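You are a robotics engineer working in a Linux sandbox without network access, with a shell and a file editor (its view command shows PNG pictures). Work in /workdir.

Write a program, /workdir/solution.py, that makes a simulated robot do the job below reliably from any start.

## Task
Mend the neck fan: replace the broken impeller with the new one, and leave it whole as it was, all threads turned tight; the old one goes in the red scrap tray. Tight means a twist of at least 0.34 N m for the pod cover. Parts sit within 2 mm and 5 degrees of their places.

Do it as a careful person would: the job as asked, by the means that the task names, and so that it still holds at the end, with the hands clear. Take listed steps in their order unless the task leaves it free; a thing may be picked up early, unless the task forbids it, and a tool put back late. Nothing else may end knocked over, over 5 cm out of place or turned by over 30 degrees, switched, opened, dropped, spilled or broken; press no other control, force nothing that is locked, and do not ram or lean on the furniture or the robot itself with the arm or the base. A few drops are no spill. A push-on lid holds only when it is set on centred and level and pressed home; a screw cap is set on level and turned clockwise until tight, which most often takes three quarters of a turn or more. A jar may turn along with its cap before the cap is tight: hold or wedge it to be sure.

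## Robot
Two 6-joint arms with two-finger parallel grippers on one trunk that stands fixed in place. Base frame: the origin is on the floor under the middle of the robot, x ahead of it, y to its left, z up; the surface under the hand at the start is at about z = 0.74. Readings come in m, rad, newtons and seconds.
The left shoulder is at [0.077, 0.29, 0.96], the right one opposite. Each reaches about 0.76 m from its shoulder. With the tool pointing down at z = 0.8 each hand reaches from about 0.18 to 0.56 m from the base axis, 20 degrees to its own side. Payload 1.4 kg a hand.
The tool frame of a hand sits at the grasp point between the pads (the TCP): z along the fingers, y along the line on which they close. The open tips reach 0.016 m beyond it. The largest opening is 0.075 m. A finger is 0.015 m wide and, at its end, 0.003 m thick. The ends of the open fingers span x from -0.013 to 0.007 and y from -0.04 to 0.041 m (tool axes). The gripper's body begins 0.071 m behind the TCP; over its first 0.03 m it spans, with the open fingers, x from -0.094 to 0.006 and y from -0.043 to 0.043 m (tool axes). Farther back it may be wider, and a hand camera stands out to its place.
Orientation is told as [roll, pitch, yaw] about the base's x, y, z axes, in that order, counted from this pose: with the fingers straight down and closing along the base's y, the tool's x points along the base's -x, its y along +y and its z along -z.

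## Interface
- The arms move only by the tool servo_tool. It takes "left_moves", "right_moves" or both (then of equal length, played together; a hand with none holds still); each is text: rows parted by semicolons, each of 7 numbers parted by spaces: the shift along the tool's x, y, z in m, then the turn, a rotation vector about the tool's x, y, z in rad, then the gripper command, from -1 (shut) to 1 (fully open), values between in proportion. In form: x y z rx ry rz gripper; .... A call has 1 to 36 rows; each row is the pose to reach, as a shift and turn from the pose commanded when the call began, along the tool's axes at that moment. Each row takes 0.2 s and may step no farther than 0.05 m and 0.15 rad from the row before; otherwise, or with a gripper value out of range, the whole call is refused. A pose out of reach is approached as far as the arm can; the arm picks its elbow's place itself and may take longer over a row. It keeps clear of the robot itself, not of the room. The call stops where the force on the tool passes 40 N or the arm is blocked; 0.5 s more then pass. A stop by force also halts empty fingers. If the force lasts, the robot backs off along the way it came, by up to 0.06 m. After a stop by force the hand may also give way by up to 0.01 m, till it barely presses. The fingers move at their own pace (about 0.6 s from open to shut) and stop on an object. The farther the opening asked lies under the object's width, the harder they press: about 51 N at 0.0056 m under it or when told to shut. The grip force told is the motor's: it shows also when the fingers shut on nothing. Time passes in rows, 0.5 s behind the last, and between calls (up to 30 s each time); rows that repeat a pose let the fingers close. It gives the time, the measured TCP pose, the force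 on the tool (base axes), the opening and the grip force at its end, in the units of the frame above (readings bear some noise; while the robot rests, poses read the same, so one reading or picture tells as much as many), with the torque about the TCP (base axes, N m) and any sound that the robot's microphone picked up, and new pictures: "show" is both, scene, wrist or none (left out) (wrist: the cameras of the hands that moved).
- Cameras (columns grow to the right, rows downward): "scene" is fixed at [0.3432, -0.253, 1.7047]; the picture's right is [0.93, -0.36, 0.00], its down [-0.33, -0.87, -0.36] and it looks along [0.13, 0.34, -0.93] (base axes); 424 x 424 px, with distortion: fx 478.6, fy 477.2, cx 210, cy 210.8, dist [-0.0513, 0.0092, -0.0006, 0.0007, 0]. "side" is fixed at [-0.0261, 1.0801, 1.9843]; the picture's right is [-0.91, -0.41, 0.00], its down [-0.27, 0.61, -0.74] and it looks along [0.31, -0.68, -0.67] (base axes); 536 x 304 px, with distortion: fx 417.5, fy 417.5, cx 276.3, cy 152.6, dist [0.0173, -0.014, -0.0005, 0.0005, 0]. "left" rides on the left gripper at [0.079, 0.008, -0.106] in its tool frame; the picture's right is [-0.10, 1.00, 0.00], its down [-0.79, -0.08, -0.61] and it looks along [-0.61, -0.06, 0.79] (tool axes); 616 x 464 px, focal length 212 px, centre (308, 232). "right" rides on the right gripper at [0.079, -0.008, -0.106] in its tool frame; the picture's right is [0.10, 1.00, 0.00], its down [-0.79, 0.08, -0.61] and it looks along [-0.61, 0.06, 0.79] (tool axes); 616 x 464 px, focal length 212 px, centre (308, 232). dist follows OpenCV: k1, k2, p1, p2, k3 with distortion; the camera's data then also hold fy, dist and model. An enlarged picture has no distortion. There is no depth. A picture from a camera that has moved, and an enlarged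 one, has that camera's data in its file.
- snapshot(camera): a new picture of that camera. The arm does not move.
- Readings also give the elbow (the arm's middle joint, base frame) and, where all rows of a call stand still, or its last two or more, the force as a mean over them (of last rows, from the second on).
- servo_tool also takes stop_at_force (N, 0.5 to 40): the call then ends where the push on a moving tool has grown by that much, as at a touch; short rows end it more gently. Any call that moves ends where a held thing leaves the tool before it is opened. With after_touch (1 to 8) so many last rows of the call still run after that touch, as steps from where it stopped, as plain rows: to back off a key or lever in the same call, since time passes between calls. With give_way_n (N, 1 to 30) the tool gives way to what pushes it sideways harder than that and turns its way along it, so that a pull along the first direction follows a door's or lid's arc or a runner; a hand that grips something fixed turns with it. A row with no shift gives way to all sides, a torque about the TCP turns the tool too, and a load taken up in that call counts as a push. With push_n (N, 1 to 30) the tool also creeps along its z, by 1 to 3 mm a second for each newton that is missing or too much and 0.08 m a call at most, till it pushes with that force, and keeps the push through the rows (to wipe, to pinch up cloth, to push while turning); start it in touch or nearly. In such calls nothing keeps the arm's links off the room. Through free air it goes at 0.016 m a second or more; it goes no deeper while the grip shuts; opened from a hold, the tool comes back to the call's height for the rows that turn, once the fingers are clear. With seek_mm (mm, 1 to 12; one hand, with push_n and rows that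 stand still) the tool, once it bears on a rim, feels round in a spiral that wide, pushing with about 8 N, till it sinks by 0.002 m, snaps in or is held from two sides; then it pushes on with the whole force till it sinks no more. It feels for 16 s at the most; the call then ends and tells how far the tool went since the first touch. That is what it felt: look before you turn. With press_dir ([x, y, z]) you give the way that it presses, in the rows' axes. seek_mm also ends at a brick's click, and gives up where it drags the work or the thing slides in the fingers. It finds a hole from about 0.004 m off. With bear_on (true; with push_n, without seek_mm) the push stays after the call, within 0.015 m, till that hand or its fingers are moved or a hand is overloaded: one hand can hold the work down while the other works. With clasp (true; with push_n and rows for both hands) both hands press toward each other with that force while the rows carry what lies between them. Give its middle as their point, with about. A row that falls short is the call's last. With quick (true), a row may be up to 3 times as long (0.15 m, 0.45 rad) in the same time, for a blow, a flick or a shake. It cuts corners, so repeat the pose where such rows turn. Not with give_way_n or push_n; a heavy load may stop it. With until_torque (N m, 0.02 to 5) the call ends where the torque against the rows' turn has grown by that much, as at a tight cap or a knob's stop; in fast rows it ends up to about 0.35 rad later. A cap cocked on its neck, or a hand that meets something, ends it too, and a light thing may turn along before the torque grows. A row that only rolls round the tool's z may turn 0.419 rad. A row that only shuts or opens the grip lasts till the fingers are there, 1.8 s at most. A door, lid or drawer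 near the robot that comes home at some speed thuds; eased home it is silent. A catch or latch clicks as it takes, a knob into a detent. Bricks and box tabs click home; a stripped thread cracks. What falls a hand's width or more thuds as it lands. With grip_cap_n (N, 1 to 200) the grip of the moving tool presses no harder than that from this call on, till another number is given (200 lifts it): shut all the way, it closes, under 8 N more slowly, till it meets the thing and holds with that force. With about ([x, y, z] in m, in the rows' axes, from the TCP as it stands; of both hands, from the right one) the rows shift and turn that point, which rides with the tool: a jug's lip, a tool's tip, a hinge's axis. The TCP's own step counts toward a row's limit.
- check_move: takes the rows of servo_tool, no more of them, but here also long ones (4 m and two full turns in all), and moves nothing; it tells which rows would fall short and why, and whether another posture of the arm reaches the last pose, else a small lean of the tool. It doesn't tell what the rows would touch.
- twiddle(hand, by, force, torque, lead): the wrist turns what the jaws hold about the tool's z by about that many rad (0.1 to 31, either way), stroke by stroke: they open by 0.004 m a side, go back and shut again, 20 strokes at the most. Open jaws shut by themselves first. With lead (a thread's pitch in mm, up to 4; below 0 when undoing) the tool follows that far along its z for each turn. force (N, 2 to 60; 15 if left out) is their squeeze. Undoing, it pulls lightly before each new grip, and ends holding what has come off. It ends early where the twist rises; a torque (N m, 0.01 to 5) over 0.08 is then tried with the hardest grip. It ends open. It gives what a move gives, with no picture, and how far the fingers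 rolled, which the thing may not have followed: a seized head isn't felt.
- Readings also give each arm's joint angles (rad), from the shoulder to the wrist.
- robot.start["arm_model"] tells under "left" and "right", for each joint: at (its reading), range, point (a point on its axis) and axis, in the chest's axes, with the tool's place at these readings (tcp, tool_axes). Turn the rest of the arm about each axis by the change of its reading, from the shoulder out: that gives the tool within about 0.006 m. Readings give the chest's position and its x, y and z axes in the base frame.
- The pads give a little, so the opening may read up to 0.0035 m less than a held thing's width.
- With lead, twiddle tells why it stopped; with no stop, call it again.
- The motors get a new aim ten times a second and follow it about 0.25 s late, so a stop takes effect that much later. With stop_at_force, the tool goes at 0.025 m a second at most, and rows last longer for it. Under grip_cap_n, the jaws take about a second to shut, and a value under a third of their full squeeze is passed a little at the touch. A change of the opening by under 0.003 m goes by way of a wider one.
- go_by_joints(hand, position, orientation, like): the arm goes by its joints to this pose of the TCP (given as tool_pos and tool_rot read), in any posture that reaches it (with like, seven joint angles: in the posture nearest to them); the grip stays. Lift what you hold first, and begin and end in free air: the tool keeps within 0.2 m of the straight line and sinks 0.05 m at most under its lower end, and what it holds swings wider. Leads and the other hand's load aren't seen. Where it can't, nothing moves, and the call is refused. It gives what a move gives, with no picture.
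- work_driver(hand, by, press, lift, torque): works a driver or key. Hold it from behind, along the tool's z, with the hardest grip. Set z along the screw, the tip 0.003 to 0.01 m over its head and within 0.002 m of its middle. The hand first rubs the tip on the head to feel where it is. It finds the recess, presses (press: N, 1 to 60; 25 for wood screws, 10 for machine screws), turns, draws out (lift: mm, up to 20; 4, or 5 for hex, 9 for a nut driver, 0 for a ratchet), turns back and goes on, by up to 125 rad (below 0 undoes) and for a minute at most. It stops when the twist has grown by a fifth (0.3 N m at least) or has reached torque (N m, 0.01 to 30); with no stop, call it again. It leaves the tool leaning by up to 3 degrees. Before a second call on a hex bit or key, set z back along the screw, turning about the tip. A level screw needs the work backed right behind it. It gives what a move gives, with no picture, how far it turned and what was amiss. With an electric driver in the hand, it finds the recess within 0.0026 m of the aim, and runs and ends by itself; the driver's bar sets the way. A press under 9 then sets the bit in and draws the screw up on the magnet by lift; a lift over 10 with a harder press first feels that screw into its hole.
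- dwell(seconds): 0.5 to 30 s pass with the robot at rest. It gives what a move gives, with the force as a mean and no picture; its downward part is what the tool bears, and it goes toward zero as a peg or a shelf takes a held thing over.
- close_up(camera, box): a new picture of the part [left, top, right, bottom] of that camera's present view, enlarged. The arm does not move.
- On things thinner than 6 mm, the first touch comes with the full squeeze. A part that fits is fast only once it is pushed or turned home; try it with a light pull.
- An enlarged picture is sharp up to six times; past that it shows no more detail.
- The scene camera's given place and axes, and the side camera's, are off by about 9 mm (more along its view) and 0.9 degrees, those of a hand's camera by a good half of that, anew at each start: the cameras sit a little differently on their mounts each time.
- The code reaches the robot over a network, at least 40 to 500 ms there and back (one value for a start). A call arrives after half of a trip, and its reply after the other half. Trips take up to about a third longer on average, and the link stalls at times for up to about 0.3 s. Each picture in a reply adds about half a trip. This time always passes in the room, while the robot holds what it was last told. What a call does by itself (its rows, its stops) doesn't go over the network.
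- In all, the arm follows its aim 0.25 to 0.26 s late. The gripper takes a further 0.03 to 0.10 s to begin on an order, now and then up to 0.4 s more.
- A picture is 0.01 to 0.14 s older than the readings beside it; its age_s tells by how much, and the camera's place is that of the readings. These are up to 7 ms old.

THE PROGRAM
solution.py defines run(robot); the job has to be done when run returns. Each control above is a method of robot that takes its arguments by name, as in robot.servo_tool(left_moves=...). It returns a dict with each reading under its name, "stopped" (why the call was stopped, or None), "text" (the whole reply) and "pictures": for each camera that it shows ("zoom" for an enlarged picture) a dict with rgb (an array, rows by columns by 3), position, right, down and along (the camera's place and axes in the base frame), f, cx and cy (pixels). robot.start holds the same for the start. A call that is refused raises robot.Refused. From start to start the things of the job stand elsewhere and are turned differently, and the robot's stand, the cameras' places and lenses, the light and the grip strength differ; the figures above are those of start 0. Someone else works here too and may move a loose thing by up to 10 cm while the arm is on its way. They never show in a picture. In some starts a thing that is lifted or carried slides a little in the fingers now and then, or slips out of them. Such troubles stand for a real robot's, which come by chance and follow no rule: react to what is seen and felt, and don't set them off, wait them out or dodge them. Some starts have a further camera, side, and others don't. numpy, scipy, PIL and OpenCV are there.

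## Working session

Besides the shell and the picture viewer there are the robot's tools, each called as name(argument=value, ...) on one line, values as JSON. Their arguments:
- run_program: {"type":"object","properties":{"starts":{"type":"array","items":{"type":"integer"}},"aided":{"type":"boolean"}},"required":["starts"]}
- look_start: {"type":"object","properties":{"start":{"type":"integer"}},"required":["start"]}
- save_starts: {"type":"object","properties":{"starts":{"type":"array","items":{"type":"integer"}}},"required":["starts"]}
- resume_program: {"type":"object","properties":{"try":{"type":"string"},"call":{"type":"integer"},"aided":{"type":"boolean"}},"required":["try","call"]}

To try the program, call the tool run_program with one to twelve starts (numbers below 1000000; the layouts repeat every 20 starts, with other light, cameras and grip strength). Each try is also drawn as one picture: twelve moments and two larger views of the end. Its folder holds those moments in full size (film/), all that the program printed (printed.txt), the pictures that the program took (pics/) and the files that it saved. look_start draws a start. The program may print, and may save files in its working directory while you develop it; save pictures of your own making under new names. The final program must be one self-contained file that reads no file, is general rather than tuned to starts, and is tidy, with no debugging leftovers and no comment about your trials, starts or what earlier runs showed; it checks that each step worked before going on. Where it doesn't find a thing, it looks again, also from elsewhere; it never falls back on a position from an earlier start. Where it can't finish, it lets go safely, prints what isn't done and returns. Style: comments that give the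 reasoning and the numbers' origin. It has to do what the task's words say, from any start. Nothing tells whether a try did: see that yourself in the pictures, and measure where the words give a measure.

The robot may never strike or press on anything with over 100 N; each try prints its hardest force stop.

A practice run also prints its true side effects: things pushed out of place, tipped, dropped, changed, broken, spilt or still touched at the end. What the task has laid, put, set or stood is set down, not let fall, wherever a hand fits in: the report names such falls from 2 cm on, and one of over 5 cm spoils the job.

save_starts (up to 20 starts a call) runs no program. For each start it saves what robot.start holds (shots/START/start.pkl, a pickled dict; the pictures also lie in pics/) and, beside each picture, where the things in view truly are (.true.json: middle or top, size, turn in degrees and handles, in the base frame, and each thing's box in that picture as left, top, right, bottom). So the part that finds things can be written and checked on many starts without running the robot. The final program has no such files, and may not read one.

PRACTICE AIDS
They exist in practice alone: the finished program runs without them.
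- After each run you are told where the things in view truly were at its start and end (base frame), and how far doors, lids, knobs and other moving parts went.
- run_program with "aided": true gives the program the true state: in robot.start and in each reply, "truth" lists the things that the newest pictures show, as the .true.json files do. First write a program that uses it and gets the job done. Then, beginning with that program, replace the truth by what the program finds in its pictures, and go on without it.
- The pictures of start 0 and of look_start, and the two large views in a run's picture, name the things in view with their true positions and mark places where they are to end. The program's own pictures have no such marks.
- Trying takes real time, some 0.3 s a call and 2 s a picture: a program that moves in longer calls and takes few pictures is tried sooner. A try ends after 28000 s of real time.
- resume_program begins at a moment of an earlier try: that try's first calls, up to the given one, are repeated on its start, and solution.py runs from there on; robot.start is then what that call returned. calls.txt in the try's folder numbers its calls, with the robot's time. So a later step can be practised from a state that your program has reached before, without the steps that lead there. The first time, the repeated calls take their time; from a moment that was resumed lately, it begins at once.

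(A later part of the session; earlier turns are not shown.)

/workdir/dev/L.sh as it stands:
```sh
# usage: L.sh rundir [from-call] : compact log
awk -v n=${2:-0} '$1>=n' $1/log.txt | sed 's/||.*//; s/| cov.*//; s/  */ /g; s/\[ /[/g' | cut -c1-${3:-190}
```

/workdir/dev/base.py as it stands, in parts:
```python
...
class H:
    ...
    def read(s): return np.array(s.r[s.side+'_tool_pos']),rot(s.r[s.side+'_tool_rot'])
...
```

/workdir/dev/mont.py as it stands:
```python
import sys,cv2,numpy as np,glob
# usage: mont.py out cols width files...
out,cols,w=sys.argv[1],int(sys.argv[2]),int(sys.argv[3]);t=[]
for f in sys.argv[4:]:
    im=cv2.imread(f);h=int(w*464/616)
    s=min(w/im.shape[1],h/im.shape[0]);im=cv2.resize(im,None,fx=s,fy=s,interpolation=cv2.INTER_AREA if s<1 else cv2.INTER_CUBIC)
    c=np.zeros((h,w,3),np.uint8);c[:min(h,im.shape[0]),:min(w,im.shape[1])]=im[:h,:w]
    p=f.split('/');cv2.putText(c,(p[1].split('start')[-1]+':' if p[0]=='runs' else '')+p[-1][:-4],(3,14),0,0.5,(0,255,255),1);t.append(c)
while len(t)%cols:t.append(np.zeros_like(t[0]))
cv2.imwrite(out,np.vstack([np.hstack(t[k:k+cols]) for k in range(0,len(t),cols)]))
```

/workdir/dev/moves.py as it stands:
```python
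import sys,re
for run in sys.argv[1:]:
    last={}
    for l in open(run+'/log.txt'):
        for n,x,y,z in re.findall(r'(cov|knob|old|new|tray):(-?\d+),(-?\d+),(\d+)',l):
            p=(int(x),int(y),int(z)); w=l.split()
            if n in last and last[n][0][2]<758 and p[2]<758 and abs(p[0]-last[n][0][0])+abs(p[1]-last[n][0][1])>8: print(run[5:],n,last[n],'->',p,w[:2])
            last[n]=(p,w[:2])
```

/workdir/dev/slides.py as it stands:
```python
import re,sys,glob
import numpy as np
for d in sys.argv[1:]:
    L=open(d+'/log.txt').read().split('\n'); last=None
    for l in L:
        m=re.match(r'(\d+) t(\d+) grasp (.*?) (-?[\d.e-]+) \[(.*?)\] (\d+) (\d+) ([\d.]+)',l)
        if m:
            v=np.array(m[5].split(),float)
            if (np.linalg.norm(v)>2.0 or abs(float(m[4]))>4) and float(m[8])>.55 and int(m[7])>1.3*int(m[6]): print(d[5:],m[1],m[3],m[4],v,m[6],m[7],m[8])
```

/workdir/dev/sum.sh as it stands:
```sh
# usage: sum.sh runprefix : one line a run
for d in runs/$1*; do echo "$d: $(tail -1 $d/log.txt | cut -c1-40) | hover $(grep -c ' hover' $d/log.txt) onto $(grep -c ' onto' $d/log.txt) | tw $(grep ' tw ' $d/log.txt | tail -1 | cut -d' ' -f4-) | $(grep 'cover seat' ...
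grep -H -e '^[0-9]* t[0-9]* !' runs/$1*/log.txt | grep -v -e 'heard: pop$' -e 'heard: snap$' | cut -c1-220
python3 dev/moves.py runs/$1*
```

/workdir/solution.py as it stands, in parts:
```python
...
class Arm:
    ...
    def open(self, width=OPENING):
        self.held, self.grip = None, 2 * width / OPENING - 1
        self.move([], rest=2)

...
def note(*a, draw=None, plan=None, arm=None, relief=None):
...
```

run_program(starts=[140,141,142,143,144,145,146,147,148,149,150,151], aided=true)

```text
start 140: the program ran to its end; ended at 366 s after 232 calls; force stops 0; side effects: none; picture: runs/035_start140/film.png
truly, at the start (base frame, m): new impeller middle [0.411, -0.193, 0.752], turned -52.0 degrees; pod cover middle [0.455, 0.073, 0.78], turned -90.0 degrees; broken impeller middle [0.455, 0.073, 0.768], turned -90.0 degrees; red scrap tray top [0.591, -0.053, 0.744], turned -34.0 degrees; pink fan box middle [0.385, -0.276, 0.778], turned -91.0 degrees; neck fan body middle [0.522, 0.135, 0.769], turned -90.0 degrees; purple fan box middle [0.385, -0.362, 0.778], turned -90.0 degrees; red scrap tray middle [0.591, -0.053, 0.755], turned -34.0 degrees; scent pad middle [0.503, 0.455, 0.745], turned -90.0 degrees; yellow key middle [0.363, 0.525, 0.745], turned -90.0 degrees
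truly, at the end (base frame, m): new impeller middle [0.454, 0.073, 0.768], turned -27.0 degrees; retaining knob middle [0.454, 0.073, 0.778], turned -87.0 degrees; pod cover middle [0.454, 0.073, 0.78], turned 15.0 degrees; broken impeller middle [0.592, -0.057, 0.756], turned -108.0 degrees; red scrap tray top [0.591, -0.053, 0.744], turned -34.0 degrees; purple fan box middle [0.385, -0.362, 0.778], turned -90.0 degrees; pink fan box middle [0.385, -0.276, 0.778], turned -91.0 degrees; white lead box middle [0.398, -0.441, 0.76], turned -89.0 degrees; blue cell middle [0.453, 0.523, 0.754], turned -90.0 degrees; fan carton left bottom flap middle [0.35, -0.6, 0.749], turned to 0.0 degrees (shut 90.0, open 0.0); shipping label middle [0.568, -0.39, 0.815], turned -90.0 degrees; scent pad middle [0.503, 0.455, 0.745], turned -90.0 degrees; fan carton front bottom flap middle [0.347, -0.62, 0.742], turned to 0.0 degrees (shut 90.0, open 0.0); fan carton left wall middle [0.448, -0.6, 0.749], turned to 2.0 degrees (shut 90.0, open 0.0); label feeder middle [0.594, -0.39, 0.777], turned -90.0 degrees; scent cap middle [0.568, 0.455, 0.745], turned -90.0 degrees
truly, parts that move: fan carton left bottom flap turns from 90 (shut) to 0 (open) degrees: 0 at the start, 0 to 0 on the way, 0 at the end; fan carton front bottom flap turns from 90 (shut) to 0 (open) degrees: 0 at the start, 0 to 0 on the way, 0 at the end; fan carton left wall turns from 90 (shut) to 0 (open) degrees: 2 at the start, 2 to 2 on the way, 2 at the end; fan carton left top flap turns from 90 (shut) to 0 (open) degrees: 0 at the start, 0 to 0 on the way, 0 at the end; fan carton front top flap turns from 90 (shut) to 0 (open) degrees: 0 at the start, 0 to 0 on the way, 0 at the end

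start 141: the program ran to its end; ended at 365 s after 232 calls; force stops 0; side effects: none; picture: runs/035_start141/film.png
truly, at the start (base frame, m): new impeller middle [0.312, -0.146, 0.752], turned 43.0 degrees; pod cover middle [0.455, -0.027, 0.78], turned -90.0 degrees; broken impeller middle [0.455, -0.027, 0.768], turned -90.0 degrees; red scrap tray top [0.531, -0.19, 0.744], turned -89.0 degrees; pink fan box middle [0.385, -0.376, 0.778], turned -91.0 degrees; neck fan body middle [0.522, 0.035, 0.769], turned -90.0 degrees; purple fan box middle [0.385, -0.462, 0.778], turned -90.0 degrees; red scrap tray middle [0.531, -0.19, 0.755], turned -89.0 degrees; white lead box middle [0.398, -0.541, 0.76], turned -89.0 degrees; scent pad middle [0.503, 0.355, 0.745], turned -90.0 degrees; shipping label middle [0.568, -0.49, 0.815], turned -90.0 degrees; yellow key middle [0.363, 0.425, 0.745], turned -90.0 degrees; blue cell middle [0.453, 0.423, 0.754], turned -90.0 degrees; scent cap middle [0.568, 0.355, 0.745], turned -90.0 degrees; label feeder middle [0.594, -0.49, 0.777], turned -90.0 degrees; white key middle [0.363, 0.48, 0.745], turned -90.0 degrees
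truly, at the end (base frame, m): new impeller middle [0.454, -0.027, 0.768], turned 44.0 degrees; retaining knob middle [0.454, -0.027, 0.778], turned -91.0 degrees; pod cover middle [0.454, -0.027, 0.78], turned 15.0 degrees; broken impeller middle [0.532, -0.193, 0.756], turned -112.0 degrees; red scrap tray top [0.531, -0.19, 0.744], turned -89.0 degrees; pink fan box middle [0.385, -0.376, 0.778], turned -91.0 degrees; purple fan box middle [0.385, -0.462, 0.778], turned -90.0 degrees; yellow key middle [0.363, 0.425, 0.745], turned -90.0 degrees; blue cell middle [0.453, 0.423, 0.754], turned -90.0 degrees; white lead box middle [0.398, -0.541, 0.76], turned -89.0 degrees; scent pad middle [0.503, 0.355, 0.745], turned -90.0 degrees; shipping label middle [0.568, -0.49, 0.815], turned -90.0 degrees; scent cap middle [0.568, 0.355, 0.745], turned -90.0 degrees; small rotor middle [0.568, 0.44, 0.751], turned -90.0 degrees; red scrap tray middle [0.531, -0.19, 0.755], turned -89.0 degrees; label feeder middle [0.594, -0.49, 0.777], turned -90.0 degrees
truly, parts that move: fan carton left bottom flap turns from 90 (shut) to 0 (open) degrees: 0 at the start, 0 to 0 on the way, 0 at the end

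start 142: the program ran to its end; ended at 381 s after 240 calls; force stops 0; side effects: none; picture: runs/035_start142/film.png
truly, at the start (base frame, m): new impeller middle [0.416, -0.053, 0.752], turned -107.0 degrees; pod cover middle [0.455, 0.023, 0.78], turned -90.0 degrees; broken impeller middle [0.455, 0.023, 0.768], turned -90.0 degrees; red scrap tray top [0.563, -0.17, 0.744], turned -73.0 degrees; pink fan box middle [0.385, -0.326, 0.778], turned -91.0 degrees; neck fan body middle [0.522, 0.085, 0.769], turned -90.0 degrees; purple fan box middle [0.385, -0.412, 0.778], turned -90.0 degrees; red scrap tray middle [0.563, -0.17, 0.755], turned -73.0 degrees; scent pad middle [0.503, 0.405, 0.745], turned -90.0 degrees; white lead box middle [0.398, -0.491, 0.76], turned -89.0 degrees; shipping label middle [0.568, -0.44, 0.815], turned -90.0 degrees; yellow key middle [0.363, 0.475, 0.745], turned -90.0 degrees; blue cell middle [0.453, 0.473, 0.754], turned -90.0 degrees
truly, at the end (base frame, m): new impeller middle [0.454, 0.023, 0.768], turned -100.0 degrees; retaining knob middle [0.454, 0.023, 0.778], turned -78.0 degrees; pod cover middle [0.454, 0.023, 0.78], turned -2.0 degrees; broken impeller middle [0.563, -0.175, 0.756], turned -114.0 degrees; red scrap tray top [0.563, -0.17, 0.744], turned -73.0 degrees; pink fan box middle [0.385, -0.326, 0.778], turned -91.0 degrees; purple fan box middle [0.385, -0.412, 0.778], turned -90.0 degrees; white lead box middle [0.398, -0.491, 0.76], turned -89.0 degrees; blue cell middle [0.453, 0.473, 0.754], turned -90.0 degrees; scent pad middle [0.503, 0.405, 0.745], turned -90.0 degrees; shipping label middle [0.568, -0.44, 0.815], turned -90.0 degrees; scent cap middle [0.568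, 0.405, 0.745], turned -90.0 degrees; fan carton left bottom flap middle [0.35, -0.65, 0.749], turned to 0.0 degrees (shut 90.0, open 0.0); label feeder middle [0.594, -0.44, 0.777], turned -90.0 degrees; small rotor middle [0.568, 0.49, 0.751], turned -90.0 degrees; fan carton front bottom flap middle [0.347, -0.67, 0.742], turned to 0.0 degrees (shut 90.0, open 0.0)
truly, parts that move: fan carton left bottom flap turns from 90 (shut) to 0 (open) degrees: 0 at the start, 0 to 0 on the way, 0 at the end; fan carton front bottom flap turns from 90 (shut) to 0 (open) degrees: 0 at the start, 0 to 0 on the way, 0 at the end; fan carton left wall turns from 90 (shut) to 0 (open) degrees: 2 at the start, 2 to 2 on the way, 2 at the end; fan carton left top flap turns from 90 (shut) to 0 (open) degrees: 0 at the start, 0 to 0 on the way, 0 at the end

start 143: the program ran to its end; ended at 339 s after 233 calls; force stops 0; side effects: none; picture: runs/035_start143/film.png
truly, at the start (base frame, m): new impeller middle [0.367, 0.03, 0.752], turned -85.0 degrees; pod cover middle [0.455, 0.123, 0.78], turned -90.0 degrees; broken impeller middle [0.455, 0.123, 0.768], turned -90.0 degrees; red scrap tray top [0.543, 0.0, 0.744], turned 16.0 degrees; pink fan box middle [0.385, -0.226, 0.778], turned -91.0 degrees; neck fan body middle [0.522, 0.185, 0.769], turned -90.0 degrees; purple fan box middle [0.385, -0.312, 0.778], turned -90.0 degrees; red scrap tray middle [0.543, 0.0, 0.755], turned 16.0 degrees; scent pad middle [0.503, 0.505, 0.745], turned -90.0 degrees; white lead box middle [0.398, -0.391, 0.76], turned -89.0 degrees; yellow key middle [0.363, 0.575, 0.745], turned -90.0 degrees; blue cell middle [0.453, 0.573, 0.754], turned -90.0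 degrees; shipping label middle [0.568, -0.34, 0.815], turned -90.0 degrees; scent cap middle [0.568, 0.505, 0.745], turned -90.0 degrees
truly, at the end (base frame, m): new impeller middle [0.454, 0.123, 0.768], turned -70.0 degrees; retaining knob middle [0.454, 0.123, 0.778], turned -84.0 degrees; pod cover middle [0.454, 0.123, 0.78], turned 15.0 degrees; broken impeller middle [0.545, -0.002, 0.756], turned -97.0 degrees; red scrap tray top [0.543, 0.0, 0.744], turned 16.0 degrees; purple fan box middle [0.385, -0.312, 0.778], turned -90.0 degrees; white lead box middle [0.398, -0.391, 0.76], turned -89.0 degrees; pink fan box middle [0.385, -0.226, 0.778], turned -91.0 degrees; fan carton left bottom flap middle [0.35, -0.55, 0.749], turned to 0.0 degrees (shut 90.0, open 0.0); fan carton front bottom flap middle [0.347, -0.57, 0.742], turned to 0.0 degrees (shut 90.0, open 0.0); shipping label middle [0.568, -0.34, 0.815], turned -90.0 degrees; fan carton left wall middle [0.448, -0.55, 0.749], turned to 2.0 degrees (shut 90.0, open 0.0); fan carton middle [0.448, -0.57, 0.742], turned -90.0 degrees; neck fan body middle [0.522, 0.183, 0.769], turned -92.0 degrees; label feeder middle [0.594, -0.34, 0.777], turned -90.0 degrees; fan carton left top flap middle [0.545, -0.55, 0.749], turned to 0.0 degrees (shut 90.0, open 0.0)
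truly, parts that move: fan carton left bottom flap turns from 90 (shut) to 0 (open) degrees: 0 at the start, 0 to 0 on the way, 0 at the end; fan carton front bottom flap turns from 90 (shut) to 0 (open) degrees: 0 at the start, 0 to 0 on the way, 0 at the end; fan carton left wall turns from 90 (shut) to 0 (open) degrees: 2 at the start, 2 to 2 on the way, 2 at the end; fan carton left top flap turns from 90 (shut) to 0 (open) degrees: 0 at the start, 0 to 0 on the way, 0 at the end; fan carton front top flap turns from 90 (shut) to 0 (open) degrees: 0 at the start, 0 to 0 on the way, 0 at the end

start 144: the program ran to its end; ended at 400 s after 258 calls; force stops 0; side effects: none; picture: runs/035_start144/film.png
truly, at the start (base frame, m): new impeller middle [0.328, -0.103, 0.752], turned -34.0 degrees; pod cover middle [0.455, 0.023, 0.78], turned -90.0 degrees; broken impeller middle [0.455, 0.023, 0.768], turned -90.0 degrees; red scrap tray top [0.512, -0.112, 0.744], turned 105.0 degrees; pink fan box middle [0.385, -0.326, 0.778], turned -91.0 degrees; red scrap tray middle [0.512, -0.112, 0.755], turned 105.0 degrees; purple fan box middle [0.385, -0.412, 0.778], turned -90.0 degrees; neck fan body middle [0.522, 0.085, 0.769], turned -90.0 degrees; shipping label middle [0.568, -0.44, 0.815], turned -90.0 degrees; white lead box middle [0.398, -0.491, 0.76], turned -89.0 degrees; label feeder middle [0.594, -0.44, 0.777], turned -90.0 degrees; scent pad middle [0.503, 0.405, 0.745], turned -90.0 degrees; yellow key middle [0.363, 0.475, 0.745], turned -90.0 degrees; blue cell middle [0.453, 0.473, 0.754], turned -90.0 degrees; scent cap middle [0.568, 0.405, 0.745], turned -90.0 degrees
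truly, at the end (base frame, m): new impeller middle [0.454, 0.023, 0.768], turned -19.0 degrees; retaining knob middle [0.454, 0.023, 0.778], turned -80.0 degrees; pod cover middle [0.454, 0.023, 0.78], turned -2.0 degrees; broken impeller middle [0.51, -0.112, 0.756], turned -105.0 degrees; red scrap tray top [0.512, -0.112, 0.744], turned 105.0 degrees; pink fan box middle [0.385, -0.326, 0.778], turned -91.0 degrees; purple fan box middle [0.385, -0.412, 0.778], turned -90.0 degrees; white lead box middle [0.398, -0.491, 0.76], turned -89.0 degrees; blue cell middle [0.453, 0.473, 0.754], turned -90.0 degrees; scent pad middle [0.503, 0.405, 0.745], turned -90.0 degrees; key board middle [0.453, 0.562, 0.758], turned -90.0 degrees; shipping label middle [0.568, -0.44, 0.815], turned -90.0 degrees; fan carton left bottom flap middle [0.35, -0.65, 0.749], turned to 0.0 degrees (shut 90.0, open 0.0); scent cap middle [0.568, 0.405, 0.745], turned -90.0 degrees; fan carton front bottom flap middle [0.347, -0.67, 0.742], turned to 0.0 degrees (shut 90.0, open 0.0); label feeder middle [0.594, -0.44, 0.777], turned -90.0 degrees
truly, parts that move: fan carton left bottom flap turns from 90 (shut) to 0 (open) degrees: 0 at the start, 0 to 0 on the way, 0 at the end; fan carton front bottom flap turns from 90 (shut) to 0 (open) degrees: 0 at the start, 0 to 0 on the way, 0 at the end; fan carton left wall turns from 90 (shut) to 0 (open) degrees: 2 at the start, 2 to 2 on the way, 2 at the end

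start 145: the program ran to its end; ended at 411 s after 241 calls; force stops 0; side effects: none; picture: runs/035_start145/film.png
truly, at the start (base frame, m): new impeller middle [0.319, -0.065, 0.752], turned -59.0 degrees; pod cover middle [0.455, -0.027, 0.78], turned -90.0 degrees; broken impeller middle [0.455, -0.027, 0.768], turned -90.0 degrees; red scrap tray top [0.538, -0.173, 0.744], turned 30.0 degrees; pink fan box middle [0.385, -0.376, 0.778], turned -91.0 degrees; neck fan body middle [0.522, 0.035, 0.769], turned -90.0 degrees; red scrap tray middle [0.538, -0.173, 0.755], turned 30.0 degrees; purple fan box middle [0.385, -0.462, 0.778], turned -90.0 degrees; scent pad middle [0.503, 0.355, 0.745], turned -90.0 degrees; yellow key middle [0.363, 0.425, 0.745], turned -90.0 degrees; blue cell middle [0.453, 0.423, 0.754], turned -90.0 degrees; scent cap middle [0.568, 0.355, 0.745], turned -90.0 degrees
truly, at the end (base frame, m): new impeller middle [0.454, -0.027, 0.768], turned -64.0 degrees; retaining knob middle [0.454, -0.027, 0.778], turned -91.0 degrees; pod cover middle [0.454, -0.027, 0.78], turned 10.0 degrees; broken impeller middle [0.54, -0.172, 0.756], turned -110.0 degrees; red scrap tray top [0.538, -0.173, 0.744], turned 30.0 degrees; pink fan box middle [0.385, -0.376, 0.778], turned -91.0 degrees; purple fan box middle [0.385, -0.462, 0.778], turned -90.0 degrees; yellow key middle [0.363, 0.425, 0.745], turned -90.0 degrees; blue cell middle [0.453, 0.423, 0.754], turned -90.0 degrees; white lead box middle [0.398, -0.541, 0.76], turned -89.0 degrees; scent pad middle [0.503, 0.355, 0.745], turned -90.0 degrees; shipping label middle [0.568, -0.49, 0.815], turned -90.0 degrees; scent cap middle [0.568, 0.355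, 0.745], turned -90.0 degrees; small rotor middle [0.568, 0.44, 0.751], turned -90.0 degrees; red scrap tray middle [0.538, -0.173, 0.755], turned 30.0 degrees; label feeder middle [0.594, -0.49, 0.777], turned -90.0 degrees
truly, parts that move: fan carton left bottom flap turns from 90 (shut) to 0 (open) degrees: 0 at the start, 0 to 0 on the way, 0 at the end; fan carton front bottom flap turns from 90 (shut) to 0 (open) degrees: 0 at the start, 0 to 0 on the way, 0 at the end

start 146: the program ran to its end; ended at 425 s after 235 calls; force stops 0; side effects: none; picture: runs/035_start146/film.png
truly, at the start (base frame, m): new impeller middle [0.386, 0.012, 0.752], turned 174.0 degrees; pod cover middle [0.455, 0.073, 0.78], turned -90.0 degrees; broken impeller middle [0.455, 0.073, 0.768], turned -90.0 degrees; red scrap tray top [0.583, -0.076, 0.744], turned -70.0 degrees; yellow key middle [0.363, 0.525, 0.745], turned -90.0 degrees; white key middle [0.363, 0.58, 0.745], turned -90.0 degrees; pink fan box middle [0.385, -0.276, 0.778], turned -91.0 degrees; strap eye middle [0.356, 0.635, 0.749], turned -90.0 degrees; blue cell middle [0.453, 0.523, 0.754], turned -90.0 degrees; key board middle [0.453, 0.612, 0.758], turned -90.0 degrees; scent pad middle [0.503, 0.455, 0.745], turned -90.0 degrees; purple fan box middle [0.385, -0.362, 0.778], turned -90.0 degrees; red scrap tray middle [0.583, -0.076, 0.755], turned -70.0 degrees; scent cap middle [0.568, 0.455, 0.745], turned -90.0 degrees; small rotor middle [0.568, 0.54, 0.751], turned -90.0 degrees; neck fan body middle [0.522, 0.135, 0.769], turned -90.0 degrees
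truly, at the end (base frame, m): new impeller middle [0.454, 0.073, 0.768], turned -167.0 degrees; retaining knob middle [0.454, 0.073, 0.778], turned -77.0 degrees; pod cover middle [0.454, 0.073, 0.78], turned 16.0 degrees; broken impeller middle [0.583, -0.077, 0.756], turned -110.0 degrees; red scrap tray top [0.583, -0.076, 0.744], turned -70.0 degrees; purple fan box middle [0.385, -0.362, 0.778], turned -90.0 degrees; pink fan box middle [0.385, -0.276, 0.778], turned -91.0 degrees; white lead box middle [0.398, -0.441, 0.76], turned -89.0 degrees; yellow key middle [0.363, 0.525, 0.745], turned -90.0 degrees; white key middle [0.363, 0.58, 0.745], turned -90.0 degrees; blue cell middle [0.453, 0.523, 0.754], turned -90.0 degrees; scent pad middle [0.503, 0.455, 0.745], turned -90.0 degrees; shipping label middle [0.568, -0.39, 0.815], turned -90.0 degrees; fan carton left bottom flap middle [0.35, -0.6, 0.749], turned to 0.0 degrees (shut 90.0, open 0.0); fan carton front bottom flap middle [0.347, -0.62, 0.742], turned to 0.0 degrees (shut 90.0, open 0.0); key board middle [0.453, 0.612, 0.758], turned -90.0 degrees
truly, parts that move: fan carton left bottom flap turns from 90 (shut) to 0 (open) degrees: 0 at the start, 0 to 0 on the way, 0 at the end; fan carton front bottom flap turns from 90 (shut) to 0 (open) degrees: 0 at the start, 0 to 0 on the way, 0 at the end; fan carton left wall turns from 90 (shut) to 0 (open) degrees: 2 at the start, 2 to 2 on the way, 2 at the end; fan carton left top flap turns from 90 (shut) to 0 (open) degrees: 0 at the start, 0 to 0 on the way, 0 at the end

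start 147: the program ran to its end; ended at 443 s after 246 calls; force stops 0; side effects: none; picture: runs/035_start147/film.png
truly, at the start (base frame, m): new impeller middle [0.428, 0.1, 0.752], turned -150.0 degrees; pod cover middle [0.505, 0.023, 0.78], turned -90.0 degrees; broken impeller middle [0.505, 0.023, 0.768], turned -90.0 degrees; red scrap tray top [0.539, -0.163, 0.744], turned -120.0 degrees; pink fan box middle [0.435, -0.326, 0.778], turned -91.0 degrees; red scrap tray middle [0.539, -0.163, 0.755], turned -120.0 degrees; purple fan box middle [0.435, -0.412, 0.778], turned -90.0 degrees; neck fan body middle [0.572, 0.085, 0.769], turned -90.0 degrees; yellow key middle [0.413, 0.475, 0.745], turned -90.0 degrees
truly, at the end (base frame, m): new impeller middle [0.504, 0.023, 0.768], turned -153.0 degrees; retaining knob middle [0.504, 0.023, 0.778], turned -92.0 degrees; pod cover middle [0.504, 0.023, 0.78], turned 14.0 degrees; broken impeller middle [0.538, -0.166, 0.756], turned -110.0 degrees; red scrap tray top [0.539, -0.163, 0.744], turned -120.0 degrees; pink fan box middle [0.435, -0.326, 0.778], turned -91.0 degrees; purple fan box middle [0.435, -0.412, 0.778], turned -90.0 degrees; white lead box middle [0.448, -0.491, 0.76], turned -89.0 degrees; blue cell middle [0.503, 0.473, 0.754], turned -90.0 degrees; scent pad middle [0.553, 0.405, 0.745], turned -90.0 degrees; key board middle [0.503, 0.562, 0.758], turned -90.0 degrees; shipping label middle [0.618, -0.44, 0.815], turned -90.0 degrees; red scrap tray middle [0.539, -0.163, 0.755], turned -120.0 degrees; fan carton left bottom flap middle [0.4, -0.65, 0.749], turned to 0.0 degrees (shut 90.0, open 0.0); scent cap middle [0.618, 0.405, 0.745], turned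 -90.0 degrees; fan carton front bottom flap middle [0.397, -0.67, 0.742], turned to 0.0 degrees (shut 90.0, open 0.0)
truly, parts that move: fan carton left bottom flap turns from 90 (shut) to 0 (open) degrees: 0 at the start, 0 to 0 on the way, 0 at the end; fan carton front bottom flap turns from 90 (shut) to 0 (open) degrees: 0 at the start, 0 to 0 on the way, 0 at the end; fan carton left wall turns from 90 (shut) to 0 (open) degrees: 2 at the start, 2 to 2 on the way, 2 at the end

start 148: the program ran to its end; ended at 393 s after 220 calls; force stops 0; side effects: none; picture: runs/035_start148/film.png
truly, at the start (base frame, m): new impeller middle [0.379, 0.002, 0.752], turned 75.0 degrees; pod cover middle [0.405, 0.123, 0.78], turned -90.0 degrees; broken impeller middle [0.405, 0.123, 0.768], turned -90.0 degrees; red scrap tray top [0.508, -0.022, 0.744], turned -98.0 degrees; pink fan box middle [0.335, -0.226, 0.778], turned -91.0 degrees; neck fan body middle [0.472, 0.185, 0.769], turned -90.0 degrees; red scrap tray middle [0.508, -0.022, 0.755], turned -98.0 degrees; purple fan box middle [0.335, -0.312, 0.778], turned -90.0 degrees; scent pad middle [0.453, 0.505, 0.745], turned -90.0 degrees; white lead box middle [0.348, -0.391, 0.76], turned -89.0 degrees; shipping label middle [0.518, -0.34, 0.815], turned -90.0 degrees; scent cap middle [0.518, 0.505, 0.745], turned -90.0 degrees; yellow key middle [0.313, 0.575, 0.745], turned -90.0 degrees; blue cell middle [0.403, 0.573, 0.754], turned -90.0 degrees; label feeder middle [0.544, -0.34, 0.777], turned -90.0 degrees
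truly, at the end (base frame, m): new impeller middle [0.404, 0.123, 0.768], turned 106.0 degrees; retaining knob middle [0.404, 0.123, 0.778], turned -76.0 degrees; pod cover middle [0.404, 0.123, 0.78], turned 15.0 degrees; broken impeller middle [0.509, -0.021, 0.756], turned -108.0 degrees; red scrap tray top [0.508, -0.022, 0.744], turned -98.0 degrees; purple fan box middle [0.335, -0.312, 0.778], turned -90.0 degrees; white lead box middle [0.348, -0.391, 0.76], turned -89.0 degrees; pink fan box middle [0.335, -0.226, 0.778], turned -91.0 degrees; shipping label middle [0.518, -0.34, 0.815], turned -90.0 degrees; fan carton left bottom flap middle [0.3, -0.55, 0.749], turned to 0.0 degrees (shut 90.0, open 0.0); scent pad middle [0.453, 0.505, 0.745], turned -90.0 degrees; fan carton front bottom flap middle [0.297, -0.57, 0.742], turned to 0.0 degrees (shut 90.0, open 0.0); fan carton left wall middle [0.398, -0.55, 0.749], turned to 2.0 degrees (shut 90.0, open 0.0); label feeder middle [0.544, -0.34, 0.777], turned -90.0 degrees; fan carton middle [0.398, -0.57, 0.742], turned -90.0 degrees; neck fan body middle [0.472, 0.183, 0.769], turned -92.0 degrees
truly, parts that move: fan carton left bottom flap turns from 90 (shut) to 0 (open) degrees: 0 at the start, 0 to 0 on the way, 0 at the end; fan carton front bottom flap turns from 90 (shut) to 0 (open) degrees: 0 at the start, 0 to 0 on the way, 0 at the end; fan carton left wall turns from 90 (shut) to 0 (open) degrees: 2 at the start, 2 to 2 on the way, 2 at the end; fan carton left top flap turns from 90 (shut) to 0 (open) degrees: 0 at the start, 0 to 0 on the way, 0 at the end; fan carton front top flap turns from 90 (shut) to 0 (open) degrees: 0 at the start, 0 to 0 on the way, 0 at the end

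start 149: the program ran to its end; ended at 393 s after 240 calls; force stops 0; side effects: none; picture: runs/035_start149/film.png
truly, at the start (base frame, m): new impeller middle [0.331, 0.001, 0.752], turned 114.0 degrees; pod cover middle [0.455, 0.023, 0.78], turned -90.0 degrees; broken impeller middle [0.455, 0.023, 0.768], turned -90.0 degrees; red scrap tray top [0.477, -0.114, 0.744], turned 90.0 degrees; pink fan box middle [0.385, -0.326, 0.778], turned -91.0 degrees; red scrap tray middle [0.477, -0.114, 0.755], turned 90.0 degrees; neck fan body middle [0.522, 0.085, 0.769], turned -90.0 degrees; purple fan box middle [0.385, -0.412, 0.778], turned -90.0 degrees; scent pad middle [0.503, 0.405, 0.745], turned -90.0 degrees; yellow key middle [0.363, 0.475, 0.745], turned -90.0 degrees; blue cell middle [0.453, 0.473, 0.754], turned -90.0 degrees; white lead box middle [0.398, -0.491, 0.76], turned -89.0 degrees; scent cap middle [0.568, 0.405, 0.745], turned -90.0 degrees; shipping label middle [0.568, -0.44, 0.815], turned -90.0 degrees; white key middle [0.363, 0.53, 0.745], turned -90.0 degrees
truly, at the end (base frame, m): new impeller middle [0.454, 0.023, 0.768], turned 126.0 degrees; retaining knob middle [0.454, 0.023, 0.778], turned -78.0 degrees; pod cover middle [0.454, 0.023, 0.78], turned 0.0 degrees; broken impeller middle [0.476, -0.119, 0.756], turned -106.0 degrees; red scrap tray top [0.477, -0.114, 0.744], turned 90.0 degrees; purple fan box middle [0.385, -0.412, 0.778], turned -90.0 degrees; pink fan box middle [0.385, -0.326, 0.778], turned -91.0 degrees; white lead box middle [0.398, -0.491, 0.76], turned -89.0 degrees; blue cell middle [0.453, 0.473, 0.754], turned -90.0 degrees; scent pad middle [0.503, 0.405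, 0.745], turned -90.0 degrees; shipping label middle [0.568, -0.44, 0.815], turned -90.0 degrees; key board middle [0.453, 0.562, 0.758], turned -90.0 degrees; fan carton left bottom flap middle [0.35, -0.65, 0.749], turned to 0.0 degrees (shut 90.0, open 0.0); scent cap middle [0.568, 0.405, 0.745], turned -90.0 degrees; fan carton front bottom flap middle [0.347, -0.67, 0.742], turned to 0.0 degrees (shut 90.0, open 0.0); label feeder middle [0.594, -0.44, 0.777], turned -90.0 degrees
truly, parts that move: fan carton left bottom flap turns from 90 (shut) to 0 (open) degrees: 0 at the start, 0 to 0 on the way, 0 at the end; fan carton front bottom flap turns from 90 (shut) to 0 (open) degrees: 0 at the start, 0 to 0 on the way, 0 at the end; fan carton left wall turns from 90 (shut) to 0 (open) degrees: 2 at the start, 2 to 2 on the way, 2 at the end

start 150: the program ran to its end; ended at 326 s after 225 calls; force stops 0; side effects: none; picture: runs/035_start150/film.png
truly, at the start (base frame, m): new impeller middle [0.379, -0.089, 0.752], turned 108.0 degrees; pod cover middle [0.505, -0.077, 0.78], turned -90.0 degrees; broken impeller middle [0.505, -0.077, 0.768], turned -90.0 degrees; red scrap tray top [0.47, -0.266, 0.744], turned 98.0 degrees; red scrap tray middle [0.47, -0.266, 0.755], turned 98.0 degrees; pink fan box middle [0.435, -0.426, 0.778], turned -91.0 degrees; purple fan box middle [0.435, -0.512, 0.778], turned -90.0 degrees; neck fan body middle [0.572, -0.015, 0.769], turned -90.0 degrees; yellow key middle [0.413, 0.375, 0.745], turned -90.0 degrees; scent pad middle [0.553, 0.305, 0.745], turned -90.0 degrees; white lead box middle [0.448, -0.591, 0.76], turned -89.0 degrees; blue cell middle [0.503, 0.373, 0.754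], turned -90.0 degrees
truly, at the end (base frame, m): new impeller middle [0.504, -0.077, 0.768], turned 98.0 degrees; retaining knob middle [0.504, -0.077, 0.778], turned -97.0 degrees; pod cover middle [0.504, -0.077, 0.78], turned 15.0 degrees; broken impeller middle [0.47, -0.267, 0.756], turned -112.0 degrees; red scrap tray top [0.47, -0.266, 0.744], turned 98.0 degrees; pink fan box middle [0.435, -0.426, 0.778], turned -91.0 degrees; yellow key middle [0.413, 0.375, 0.745], turned -90.0 degrees; purple fan box middle [0.435, -0.512, 0.778], turned -90.0 degrees; red scrap tray middle [0.47, -0.266, 0.755], turned 98.0 degrees; blue cell middle [0.503, 0.373, 0.754], turned -90.0 degrees; key board middle [0.503, 0.462, 0.758], turned -90.0 degrees; white lead box middle [0.448, -0.591, 0.76], turned -89.0 degrees; scent pad middle [0.553, 0.305, 0.745], turned -90.0 degrees; small rotor middle [0.618, 0.39, 0.751], turned -90.0 degrees; scent cap middle [0.618, 0.305, 0.745], turned -90.0 degrees; shipping label middle [0.618, -0.54, 0.815], turned -90.0 degrees

start 151: the program ran to its end; ended at 433 s after 268 calls; force stops 0; side effects: none; picture: runs/035_start151/film.png
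truly, at the start (base frame, m): new impeller middle [0.377, -0.064, 0.752], turned 140.0 degrees; pod cover middle [0.455, 0.073, 0.78], turned -90.0 degrees; broken impeller middle [0.455, 0.073, 0.768], turned -90.0 degrees; red scrap tray top [0.557, -0.091, 0.744], turned -123.0 degrees; pink fan box middle [0.385, -0.276, 0.778], turned -91.0 degrees; neck fan body middle [0.522, 0.135, 0.769], turned -90.0 degrees; red scrap tray middle [0.557, -0.091, 0.755], turned -123.0 degrees; purple fan box middle [0.385, -0.362, 0.778], turned -90.0 degrees; white lead box middle [0.398, -0.441, 0.76], turned -89.0 degrees; shipping label middle [0.568, -0.39, 0.815], turned -90.0 degrees; scent pad middle [0.503, 0.455, 0.745], turned -90.0 degrees; yellow key middle [0.363, 0.525, 0.745], turned -90.0 degrees
truly, at the end (base frame, m): new impeller middle [0.454, 0.073, 0.768], turned 157.0 degrees; retaining knob middle [0.454, 0.073, 0.778], turned -88.0 degrees; pod cover middle [0.454, 0.073, 0.78], turned 12.0 degrees; broken impeller middle [0.555, -0.093, 0.756], turned -109.0 degrees; red scrap tray top [0.557, -0.091, 0.744], turned -123.0 degrees; purple fan box middle [0.385, -0.362, 0.778], turned -90.0 degrees; pink fan box middle [0.385, -0.276, 0.778], turned -91.0 degrees; white lead box middle [0.398, -0.441, 0.76], turned -89.0 degrees; yellow key middle [0.363, 0.525, 0.745], turned -90.0 degrees; white key middle [0.363, 0.58, 0.745], turned -90.0 degrees; blue cell middle [0.453, 0.523, 0.754], turned -90.0 degrees; scent pad middle [0.503, 0.455, 0.745], turned -90.0 degrees; fan carton left bottom flap middle [0.351, -0.6, 0.749], turned to 0.0 degrees (shut 90.0, open 0.0); shipping label middle [0.568, -0.39, 0.815], turned -90.0 degrees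; strap eye middle [0.355, 0.635, 0.749], turned -90.0 degrees; fan carton front bottom flap middle [0.347, -0.62, 0.742], turned to 0.0 degrees (shut 90.0, open 0.0)
truly, parts that move: fan carton left bottom flap turns from 90 (shut) to 0 (open) degrees: 0 at the start, 0 to 0 on the way, 0 at the end; fan carton front bottom flap turns from 90 (shut) to 0 (open) degrees: 0 at the start, 0 to 0 on the way, 0 at the end; fan carton left wall turns from 90 (shut) to 0 (open) degrees: 2 at the start, 2 to 2 on the way, 2 at the end; fan carton left top flap turns from 90 (shut) to 0 (open) degrees: 0 at the start, 0 to 0 on the way, 0 at the end
```

```bash
cd /workdir; sh dev/sum.sh 035; python3 dev/slides.py runs/035*; grep -h ' depth' runs/035*/log.txt | cut -d' ' -f4 | tr '\n' ' '; echo;  grep -h ' in ' runs/035*/log.txt | cut -d' ' -f4 | tr '\n' ' '; ls runs/035_start151; tail -5 runs/035_start151/calls.txt | cut -c1-300
```

```text
runs/035_start140: 231 t361 CHECKPOINT c7 | hover 26 onto 2 | tw 100 1.0 | [-3.77 -0.97  1.34] | 
runs/035_start141: 231 t361 CHECKPOINT c7 | hover 29 onto 2 | tw 100 0.91 | [-2.49 -0.9   0.49] | 
runs/035_start142: 239 t377 CHECKPOINT c7 | hover 28 onto 2 | tw 100 0.89 | [-2.75 -1.56  0.53] | 
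runs/035_start143: 232 t335 CHECKPOINT c7 | hover 25 onto 2 | tw 100 0.78 | [-4.03 -0.46  0.83] | 
runs/035_start144: 257 t395 CHECKPOINT c7 | hover 34 onto 2 | tw 100 0.74 | [-1.84 -1.99  1.5 ] | 
runs/035_start145: 240 t406 CHECKPOINT c7 | hover 33 onto 2 | tw 104 0.68 | [ 0.9  -2.78  0.31] | 
runs/035_start146: 234 t419 CHECKPOINT c7 | hover 21 onto 2 | tw 100 0.73 | [-4.7  -1.84  0.61] | 
runs/035_start147: 245 t438 CHECKPOINT c7 | hover 28 onto 3 | tw 100 0.81 | [-4.15 -1.07  0.93] | 
runs/035_start148: 219 t388 CHECKPOINT c7 | hover 20 onto 2 | tw 98 0.65 | [-3.35 -0.55  0.7 ] | 
runs/035_start149: 239 t388 CHECKPOINT c7 | hover 24 onto 2 | tw 100 0.68 | [-2.72 -1.56  1.4 ] | 
runs/035_start150: 224 t322 CHECKPOINT c7 | hover 22 onto 2 | tw 100 0.89 | [-1.87 -1.7   0.82] | 
runs/035_start151: 267 t428 CHECKPOINT c7 | hover 38 onto 2 | tw 98 0.73 | [-4.04 -0.61  0.71] | 
runs/035_start143/log.txt:225 t327 ! left hand out of reach, approached as far as the arm can: row 1 (row 1: the arm can't take that pose from this posture; short by 0.0 m and 0
035_start146 knob ((457, -3, 750), ['154', 't292']) -> (358, -8, 750) ['156', 't298']
035_start148 new ((379, 2, 752), ['116', 't224']) -> (311, -4, 752) ['119', 't234']
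035_start150 knob ((433, -122, 750), ['142', 't217']) -> (490, -168, 750) ['144', 't222']
035_start151 knob ((456, 1, 750), ['174', 't297']) -> (362, 20, 750) ['176', 't301']
11.4944 5.9822 16.0924 10.9982 5.7283 17.5967 10.124 5.9466 15.6009 9.9521 5.4044 15.7086 9.2335 6.5649 17.2804 10.1194 5.9063 14.9684 11.4697 7.1004 15.024 10.4555 6.6255 6.6547 16.8275 9.8727 5.8116 14.8783 10.695 6.8541 15.9912 12.0577 6.4056 13.6308 10.7838 6.0915 17.2723 
-7.1951 -6.4061 -6.2961 -6.8946 -7.9629 -7.1003 -4.8686 -6.3627 -7.7961 -7.9204 -5.233 -7.926 c0.pkl
c1.pkl
c2.pkl
c3.pkl
c4.pkl
c5.pkl
c6.pkl
c7.pkl
calls.txt
d
film
film.png
log.txt
pics
printed.txt
solution.py
264 423.8 s servo_tool
265 424.0 s close_up
266 427.8 s servo_tool
267 428.0 s snapshot
268 433.1 s servo_tool
```

View /workdir/runs/035_start151/film.png

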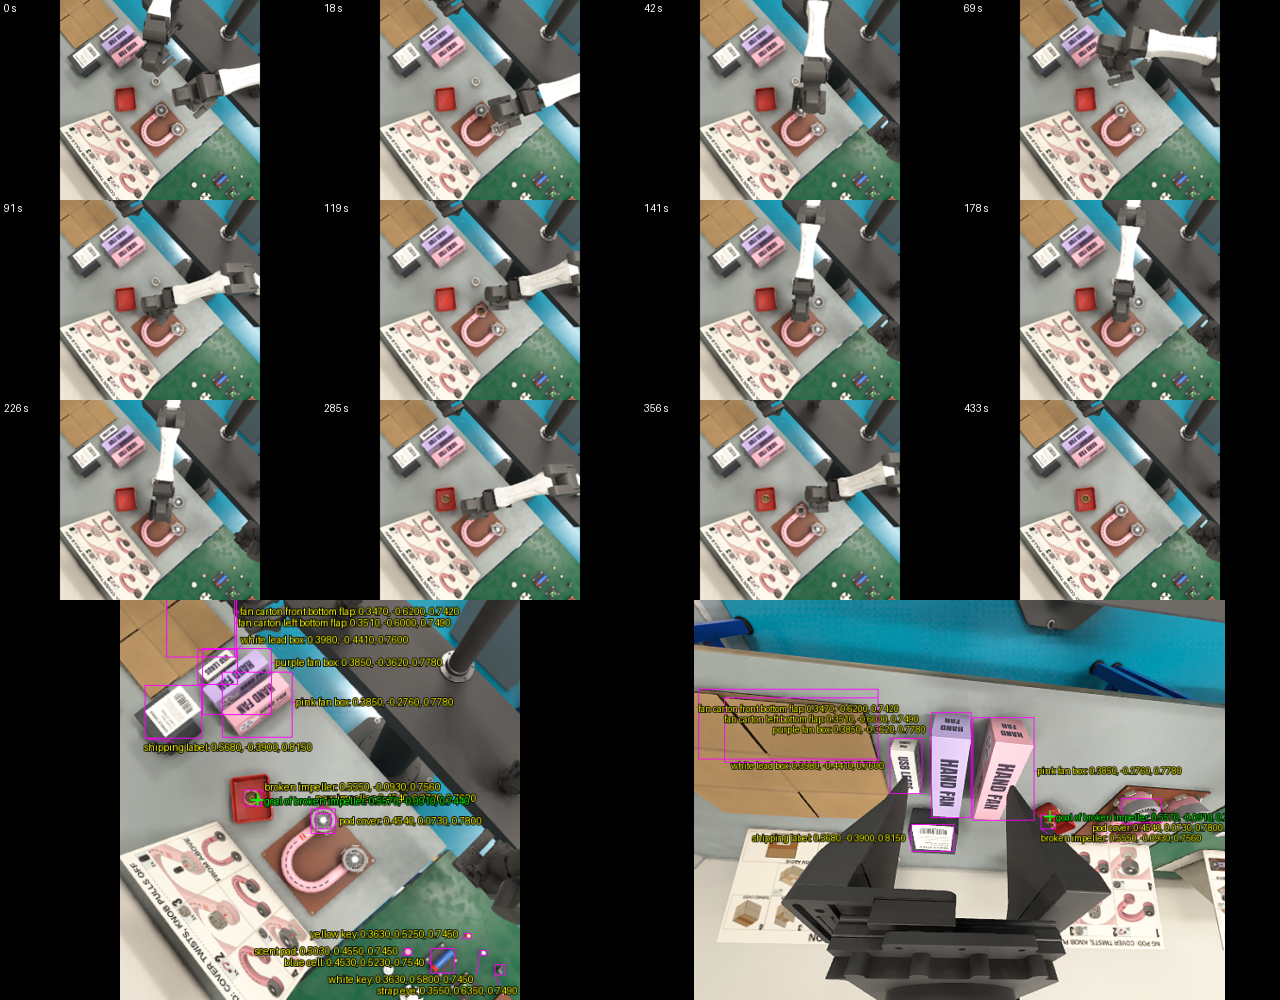

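```bash
cd /workdir; grep -n '!' runs/035_start143/log.txt | cut -c1-400; sh dev/L.sh runs/035_start143 205 120 | tail -32; cat > dev/final.py <<'EOF'
import glob, re, ast, sys
parts = []
for f in sorted(glob.glob('/workdir/src/[0-4]?_*.py')):
    parts.append('\n'.join(l for l in open(f).read().split('\n') if 'note(' not in l).strip('\n'))
s = parts[0]
for p in parts[1:]:
    s += ('\n' if p.startswith('import') else '\n\n\n') + p
s = re.sub(r'\n{4,}', '\n\n\n', s) + '\n'
ast.parse(s)
open(sys.argv[1] if len(sys.argv) > 1 else '/workdir/solution.py', 'w').write(s)
print(len(s.split('\n')), 'lines; longest', max(map(len, s.split('\n'))))
EOF
python3 dev/final.py v/final.py; python3 -m pyflakes v/final.py; python3 -c "import pycodestyle" ; awk 'length>120' v/final.py | wc -l
```

```text
53:80 t134 ! heard: pop
147:172 t263 ! heard: snap
199:225 t327 ! left hand out of reach, approached as far as the arm can: row 1 (row 1: the arm can't take that pose from this posture; short by 0.0 m and 0
205 t304 tw 72 0.2
206 t305 tw 74 0.2
207 t306 tw 76 0.24
208 t307 tw 78 0.22
211 t312 locate cover [435.16 136.21 768.77] [40, 75] 0.82 -0.0107 
213 t315 shut 0.0585 | F [5.7 -3. 0.5] Mz -0.04 w 0.0585 tcp [429.42 135.13 793.24] cmd-read [1.74 0.07 0.99]
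214 t316 tw 80 0.2
215 t317 tw 82 0.28
216 t318 tw 84 0.29
217 t319 tw 86 0.38
218 t320 tw 88 0.34
219 t321 tw 90 0.35
220 t322 tw 92 0.4
221 t323 tw 94 0.39
222 t324 tw 96 0.38
223 t325 tw 98 0.4
224 t326 tw 100 0.78
225 t327 ! left hand out of reach, approached as far as the arm can: row 1 (row 1: the arm can't take that pose from thi
227 t329 locate cover [433.14 137.93 769.64] [40, 74] 0.81 -0.0115 
227 t329 cover seat [-4.03 -0.46 0.83]
227 t329 CHECKPOINT c6
232 t335 tray 0.9311 [0.53 0.01] 20.0 
232 t335 tan 1942.1368
232 t335 CHECKPOINT c7
1550 lines; longest 129
8
python3.13: No module named pyflakes
Traceback (most recent call last):
  File "<string>", line 1, in <module>
    import pycodestyle
ModuleNotFoundError: No module named 'pycodestyle'
```

```bash
cd /workdir; sed -n 199p runs/035_start143/log.txt; grep -n 'cover' runs/035_start143/log.txt | grep -v -e grasp -e locate | cut -c1-200; sed -n '/^225 /p;/^226 /p' runs/035_start143/calls.txt; grep -e 'on neck' -e shut runs/035_start143/log.txt | cut -c1-200
```

```text
225 t327 ! left hand out of reach, approached as far as the arm can: row 1 (row 1: the arm can't take that pose from this posture; short by 0.0 m and 0
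18:35 t57 choice cover left 0.0 20.0 -4.6298
37:59 t94 parking cover
41:64 t103 set cover [-1.01  0.56  0.11] | F [-0.2  0.4  3.3] Mz -0.03 w 0.0585 tcp [331.11 154.71 765.08] cmd-read [0. 0. 0.]
152:176 t267 choice cover left 0.0 20.0 -3.534
201:227 t329 cover seat [-4.03 -0.46  0.83]
225 326.9 s servo_tool
226 328.7 s servo_tool
44 t70 shut 0.0585 | F [ 1.3 -0.4  2.9] Mz 0.0 w 0.0585 tcp [432.04 141.04 794.12] cmd-read [0.02 0.07 0.93]
50 t81 shut 0.0587 | F [-5.8  2.  -0.6] Mz 0.0 w 0.0587 tcp [435.27 141.07 795.34] cmd-read [0.21 0.72 1.01]
56 t89 shut 0.0585 | F [-1.3  0.6 -0.1] Mz 0.01 w 0.0585 tcp [434.97 142.06 795.32] cmd-read [0.43 0.51 0.85]
76 t124 shut 0.0115 | F [-5.6 -6.7 -0.7] Mz 0.02 w 0.0115 tcp [431.9  136.94 795.94] cmd-read [ 0.58 -0.78  1.7 ]
105 t174 shut 0.0387 | F [-1.1  0.6  2.7] Mz -0.02 w 0.0387 tcp [433.82 139.   791.07] cmd-read [-0.89  0.18 -0.23]
125 t205 shut 0.0381 | F [-0.9  0.1  0.9] Mz -0.01 w 0.0381 tcp [344.87  45.25 773.4 ] cmd-read [-0.25  0.    0.15]
159 t247 shut 0.0119 | F [-4.4  1.8  2. ] Mz 0.06 w 0.0119 tcp [417.58  63.89 774.36] cmd-read [-0.18 -0.61 -0.79]
187 t281 shut 0.0586 | F [ 0.  -0.2  0.9] Mz 0.0 w 0.0586 tcp [331.81 154.13 765.97] cmd-read [-0.36  0.01  0.54]
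197 t295 on neck [-0.77 -0.13  0.42] 0.3033 | F [-5.8  2.4  5.9] Mz 0.03 w 0.0583 tcp [433.16 137.26 794.96] cmd-read [0. 0. 0.]
213 t315 shut 0.0585 | F [ 5.7 -3.   0.5] Mz -0.04 w 0.0585 tcp [429.42 135.13 793.24] cmd-read [1.74 0.07 0.99]
```

```bash
cd /workdir; ls runs/035_start151/d | grep -e locate -e likely | grep jpg | tail -22 | tr '\n' ' '; python3 dev/mont.py v/a.png 3 420 $(ls runs/035_start151/d/17[4-9]_*.jpg runs/035_start151/d/18[0-9]_*.jpg | head -6)
```

```text
059_locate.jpg 148_locate.jpg 150_locate.jpg 152_locate.jpg 154_locate.jpg 176_locate.jpg 178_likely.jpg 179_locate.jpg 181_locate.jpg 183_locate.jpg 185_locate.jpg 187_locate.jpg 209_locate.jpg 211_locate.jpg 213_locate.jpg 215_locate.jpg 217_locate.jpg 219_locate.jpg 221_locate.jpg 223_locate.jpg 250_locate.jpg 265_locate.jpg 
```

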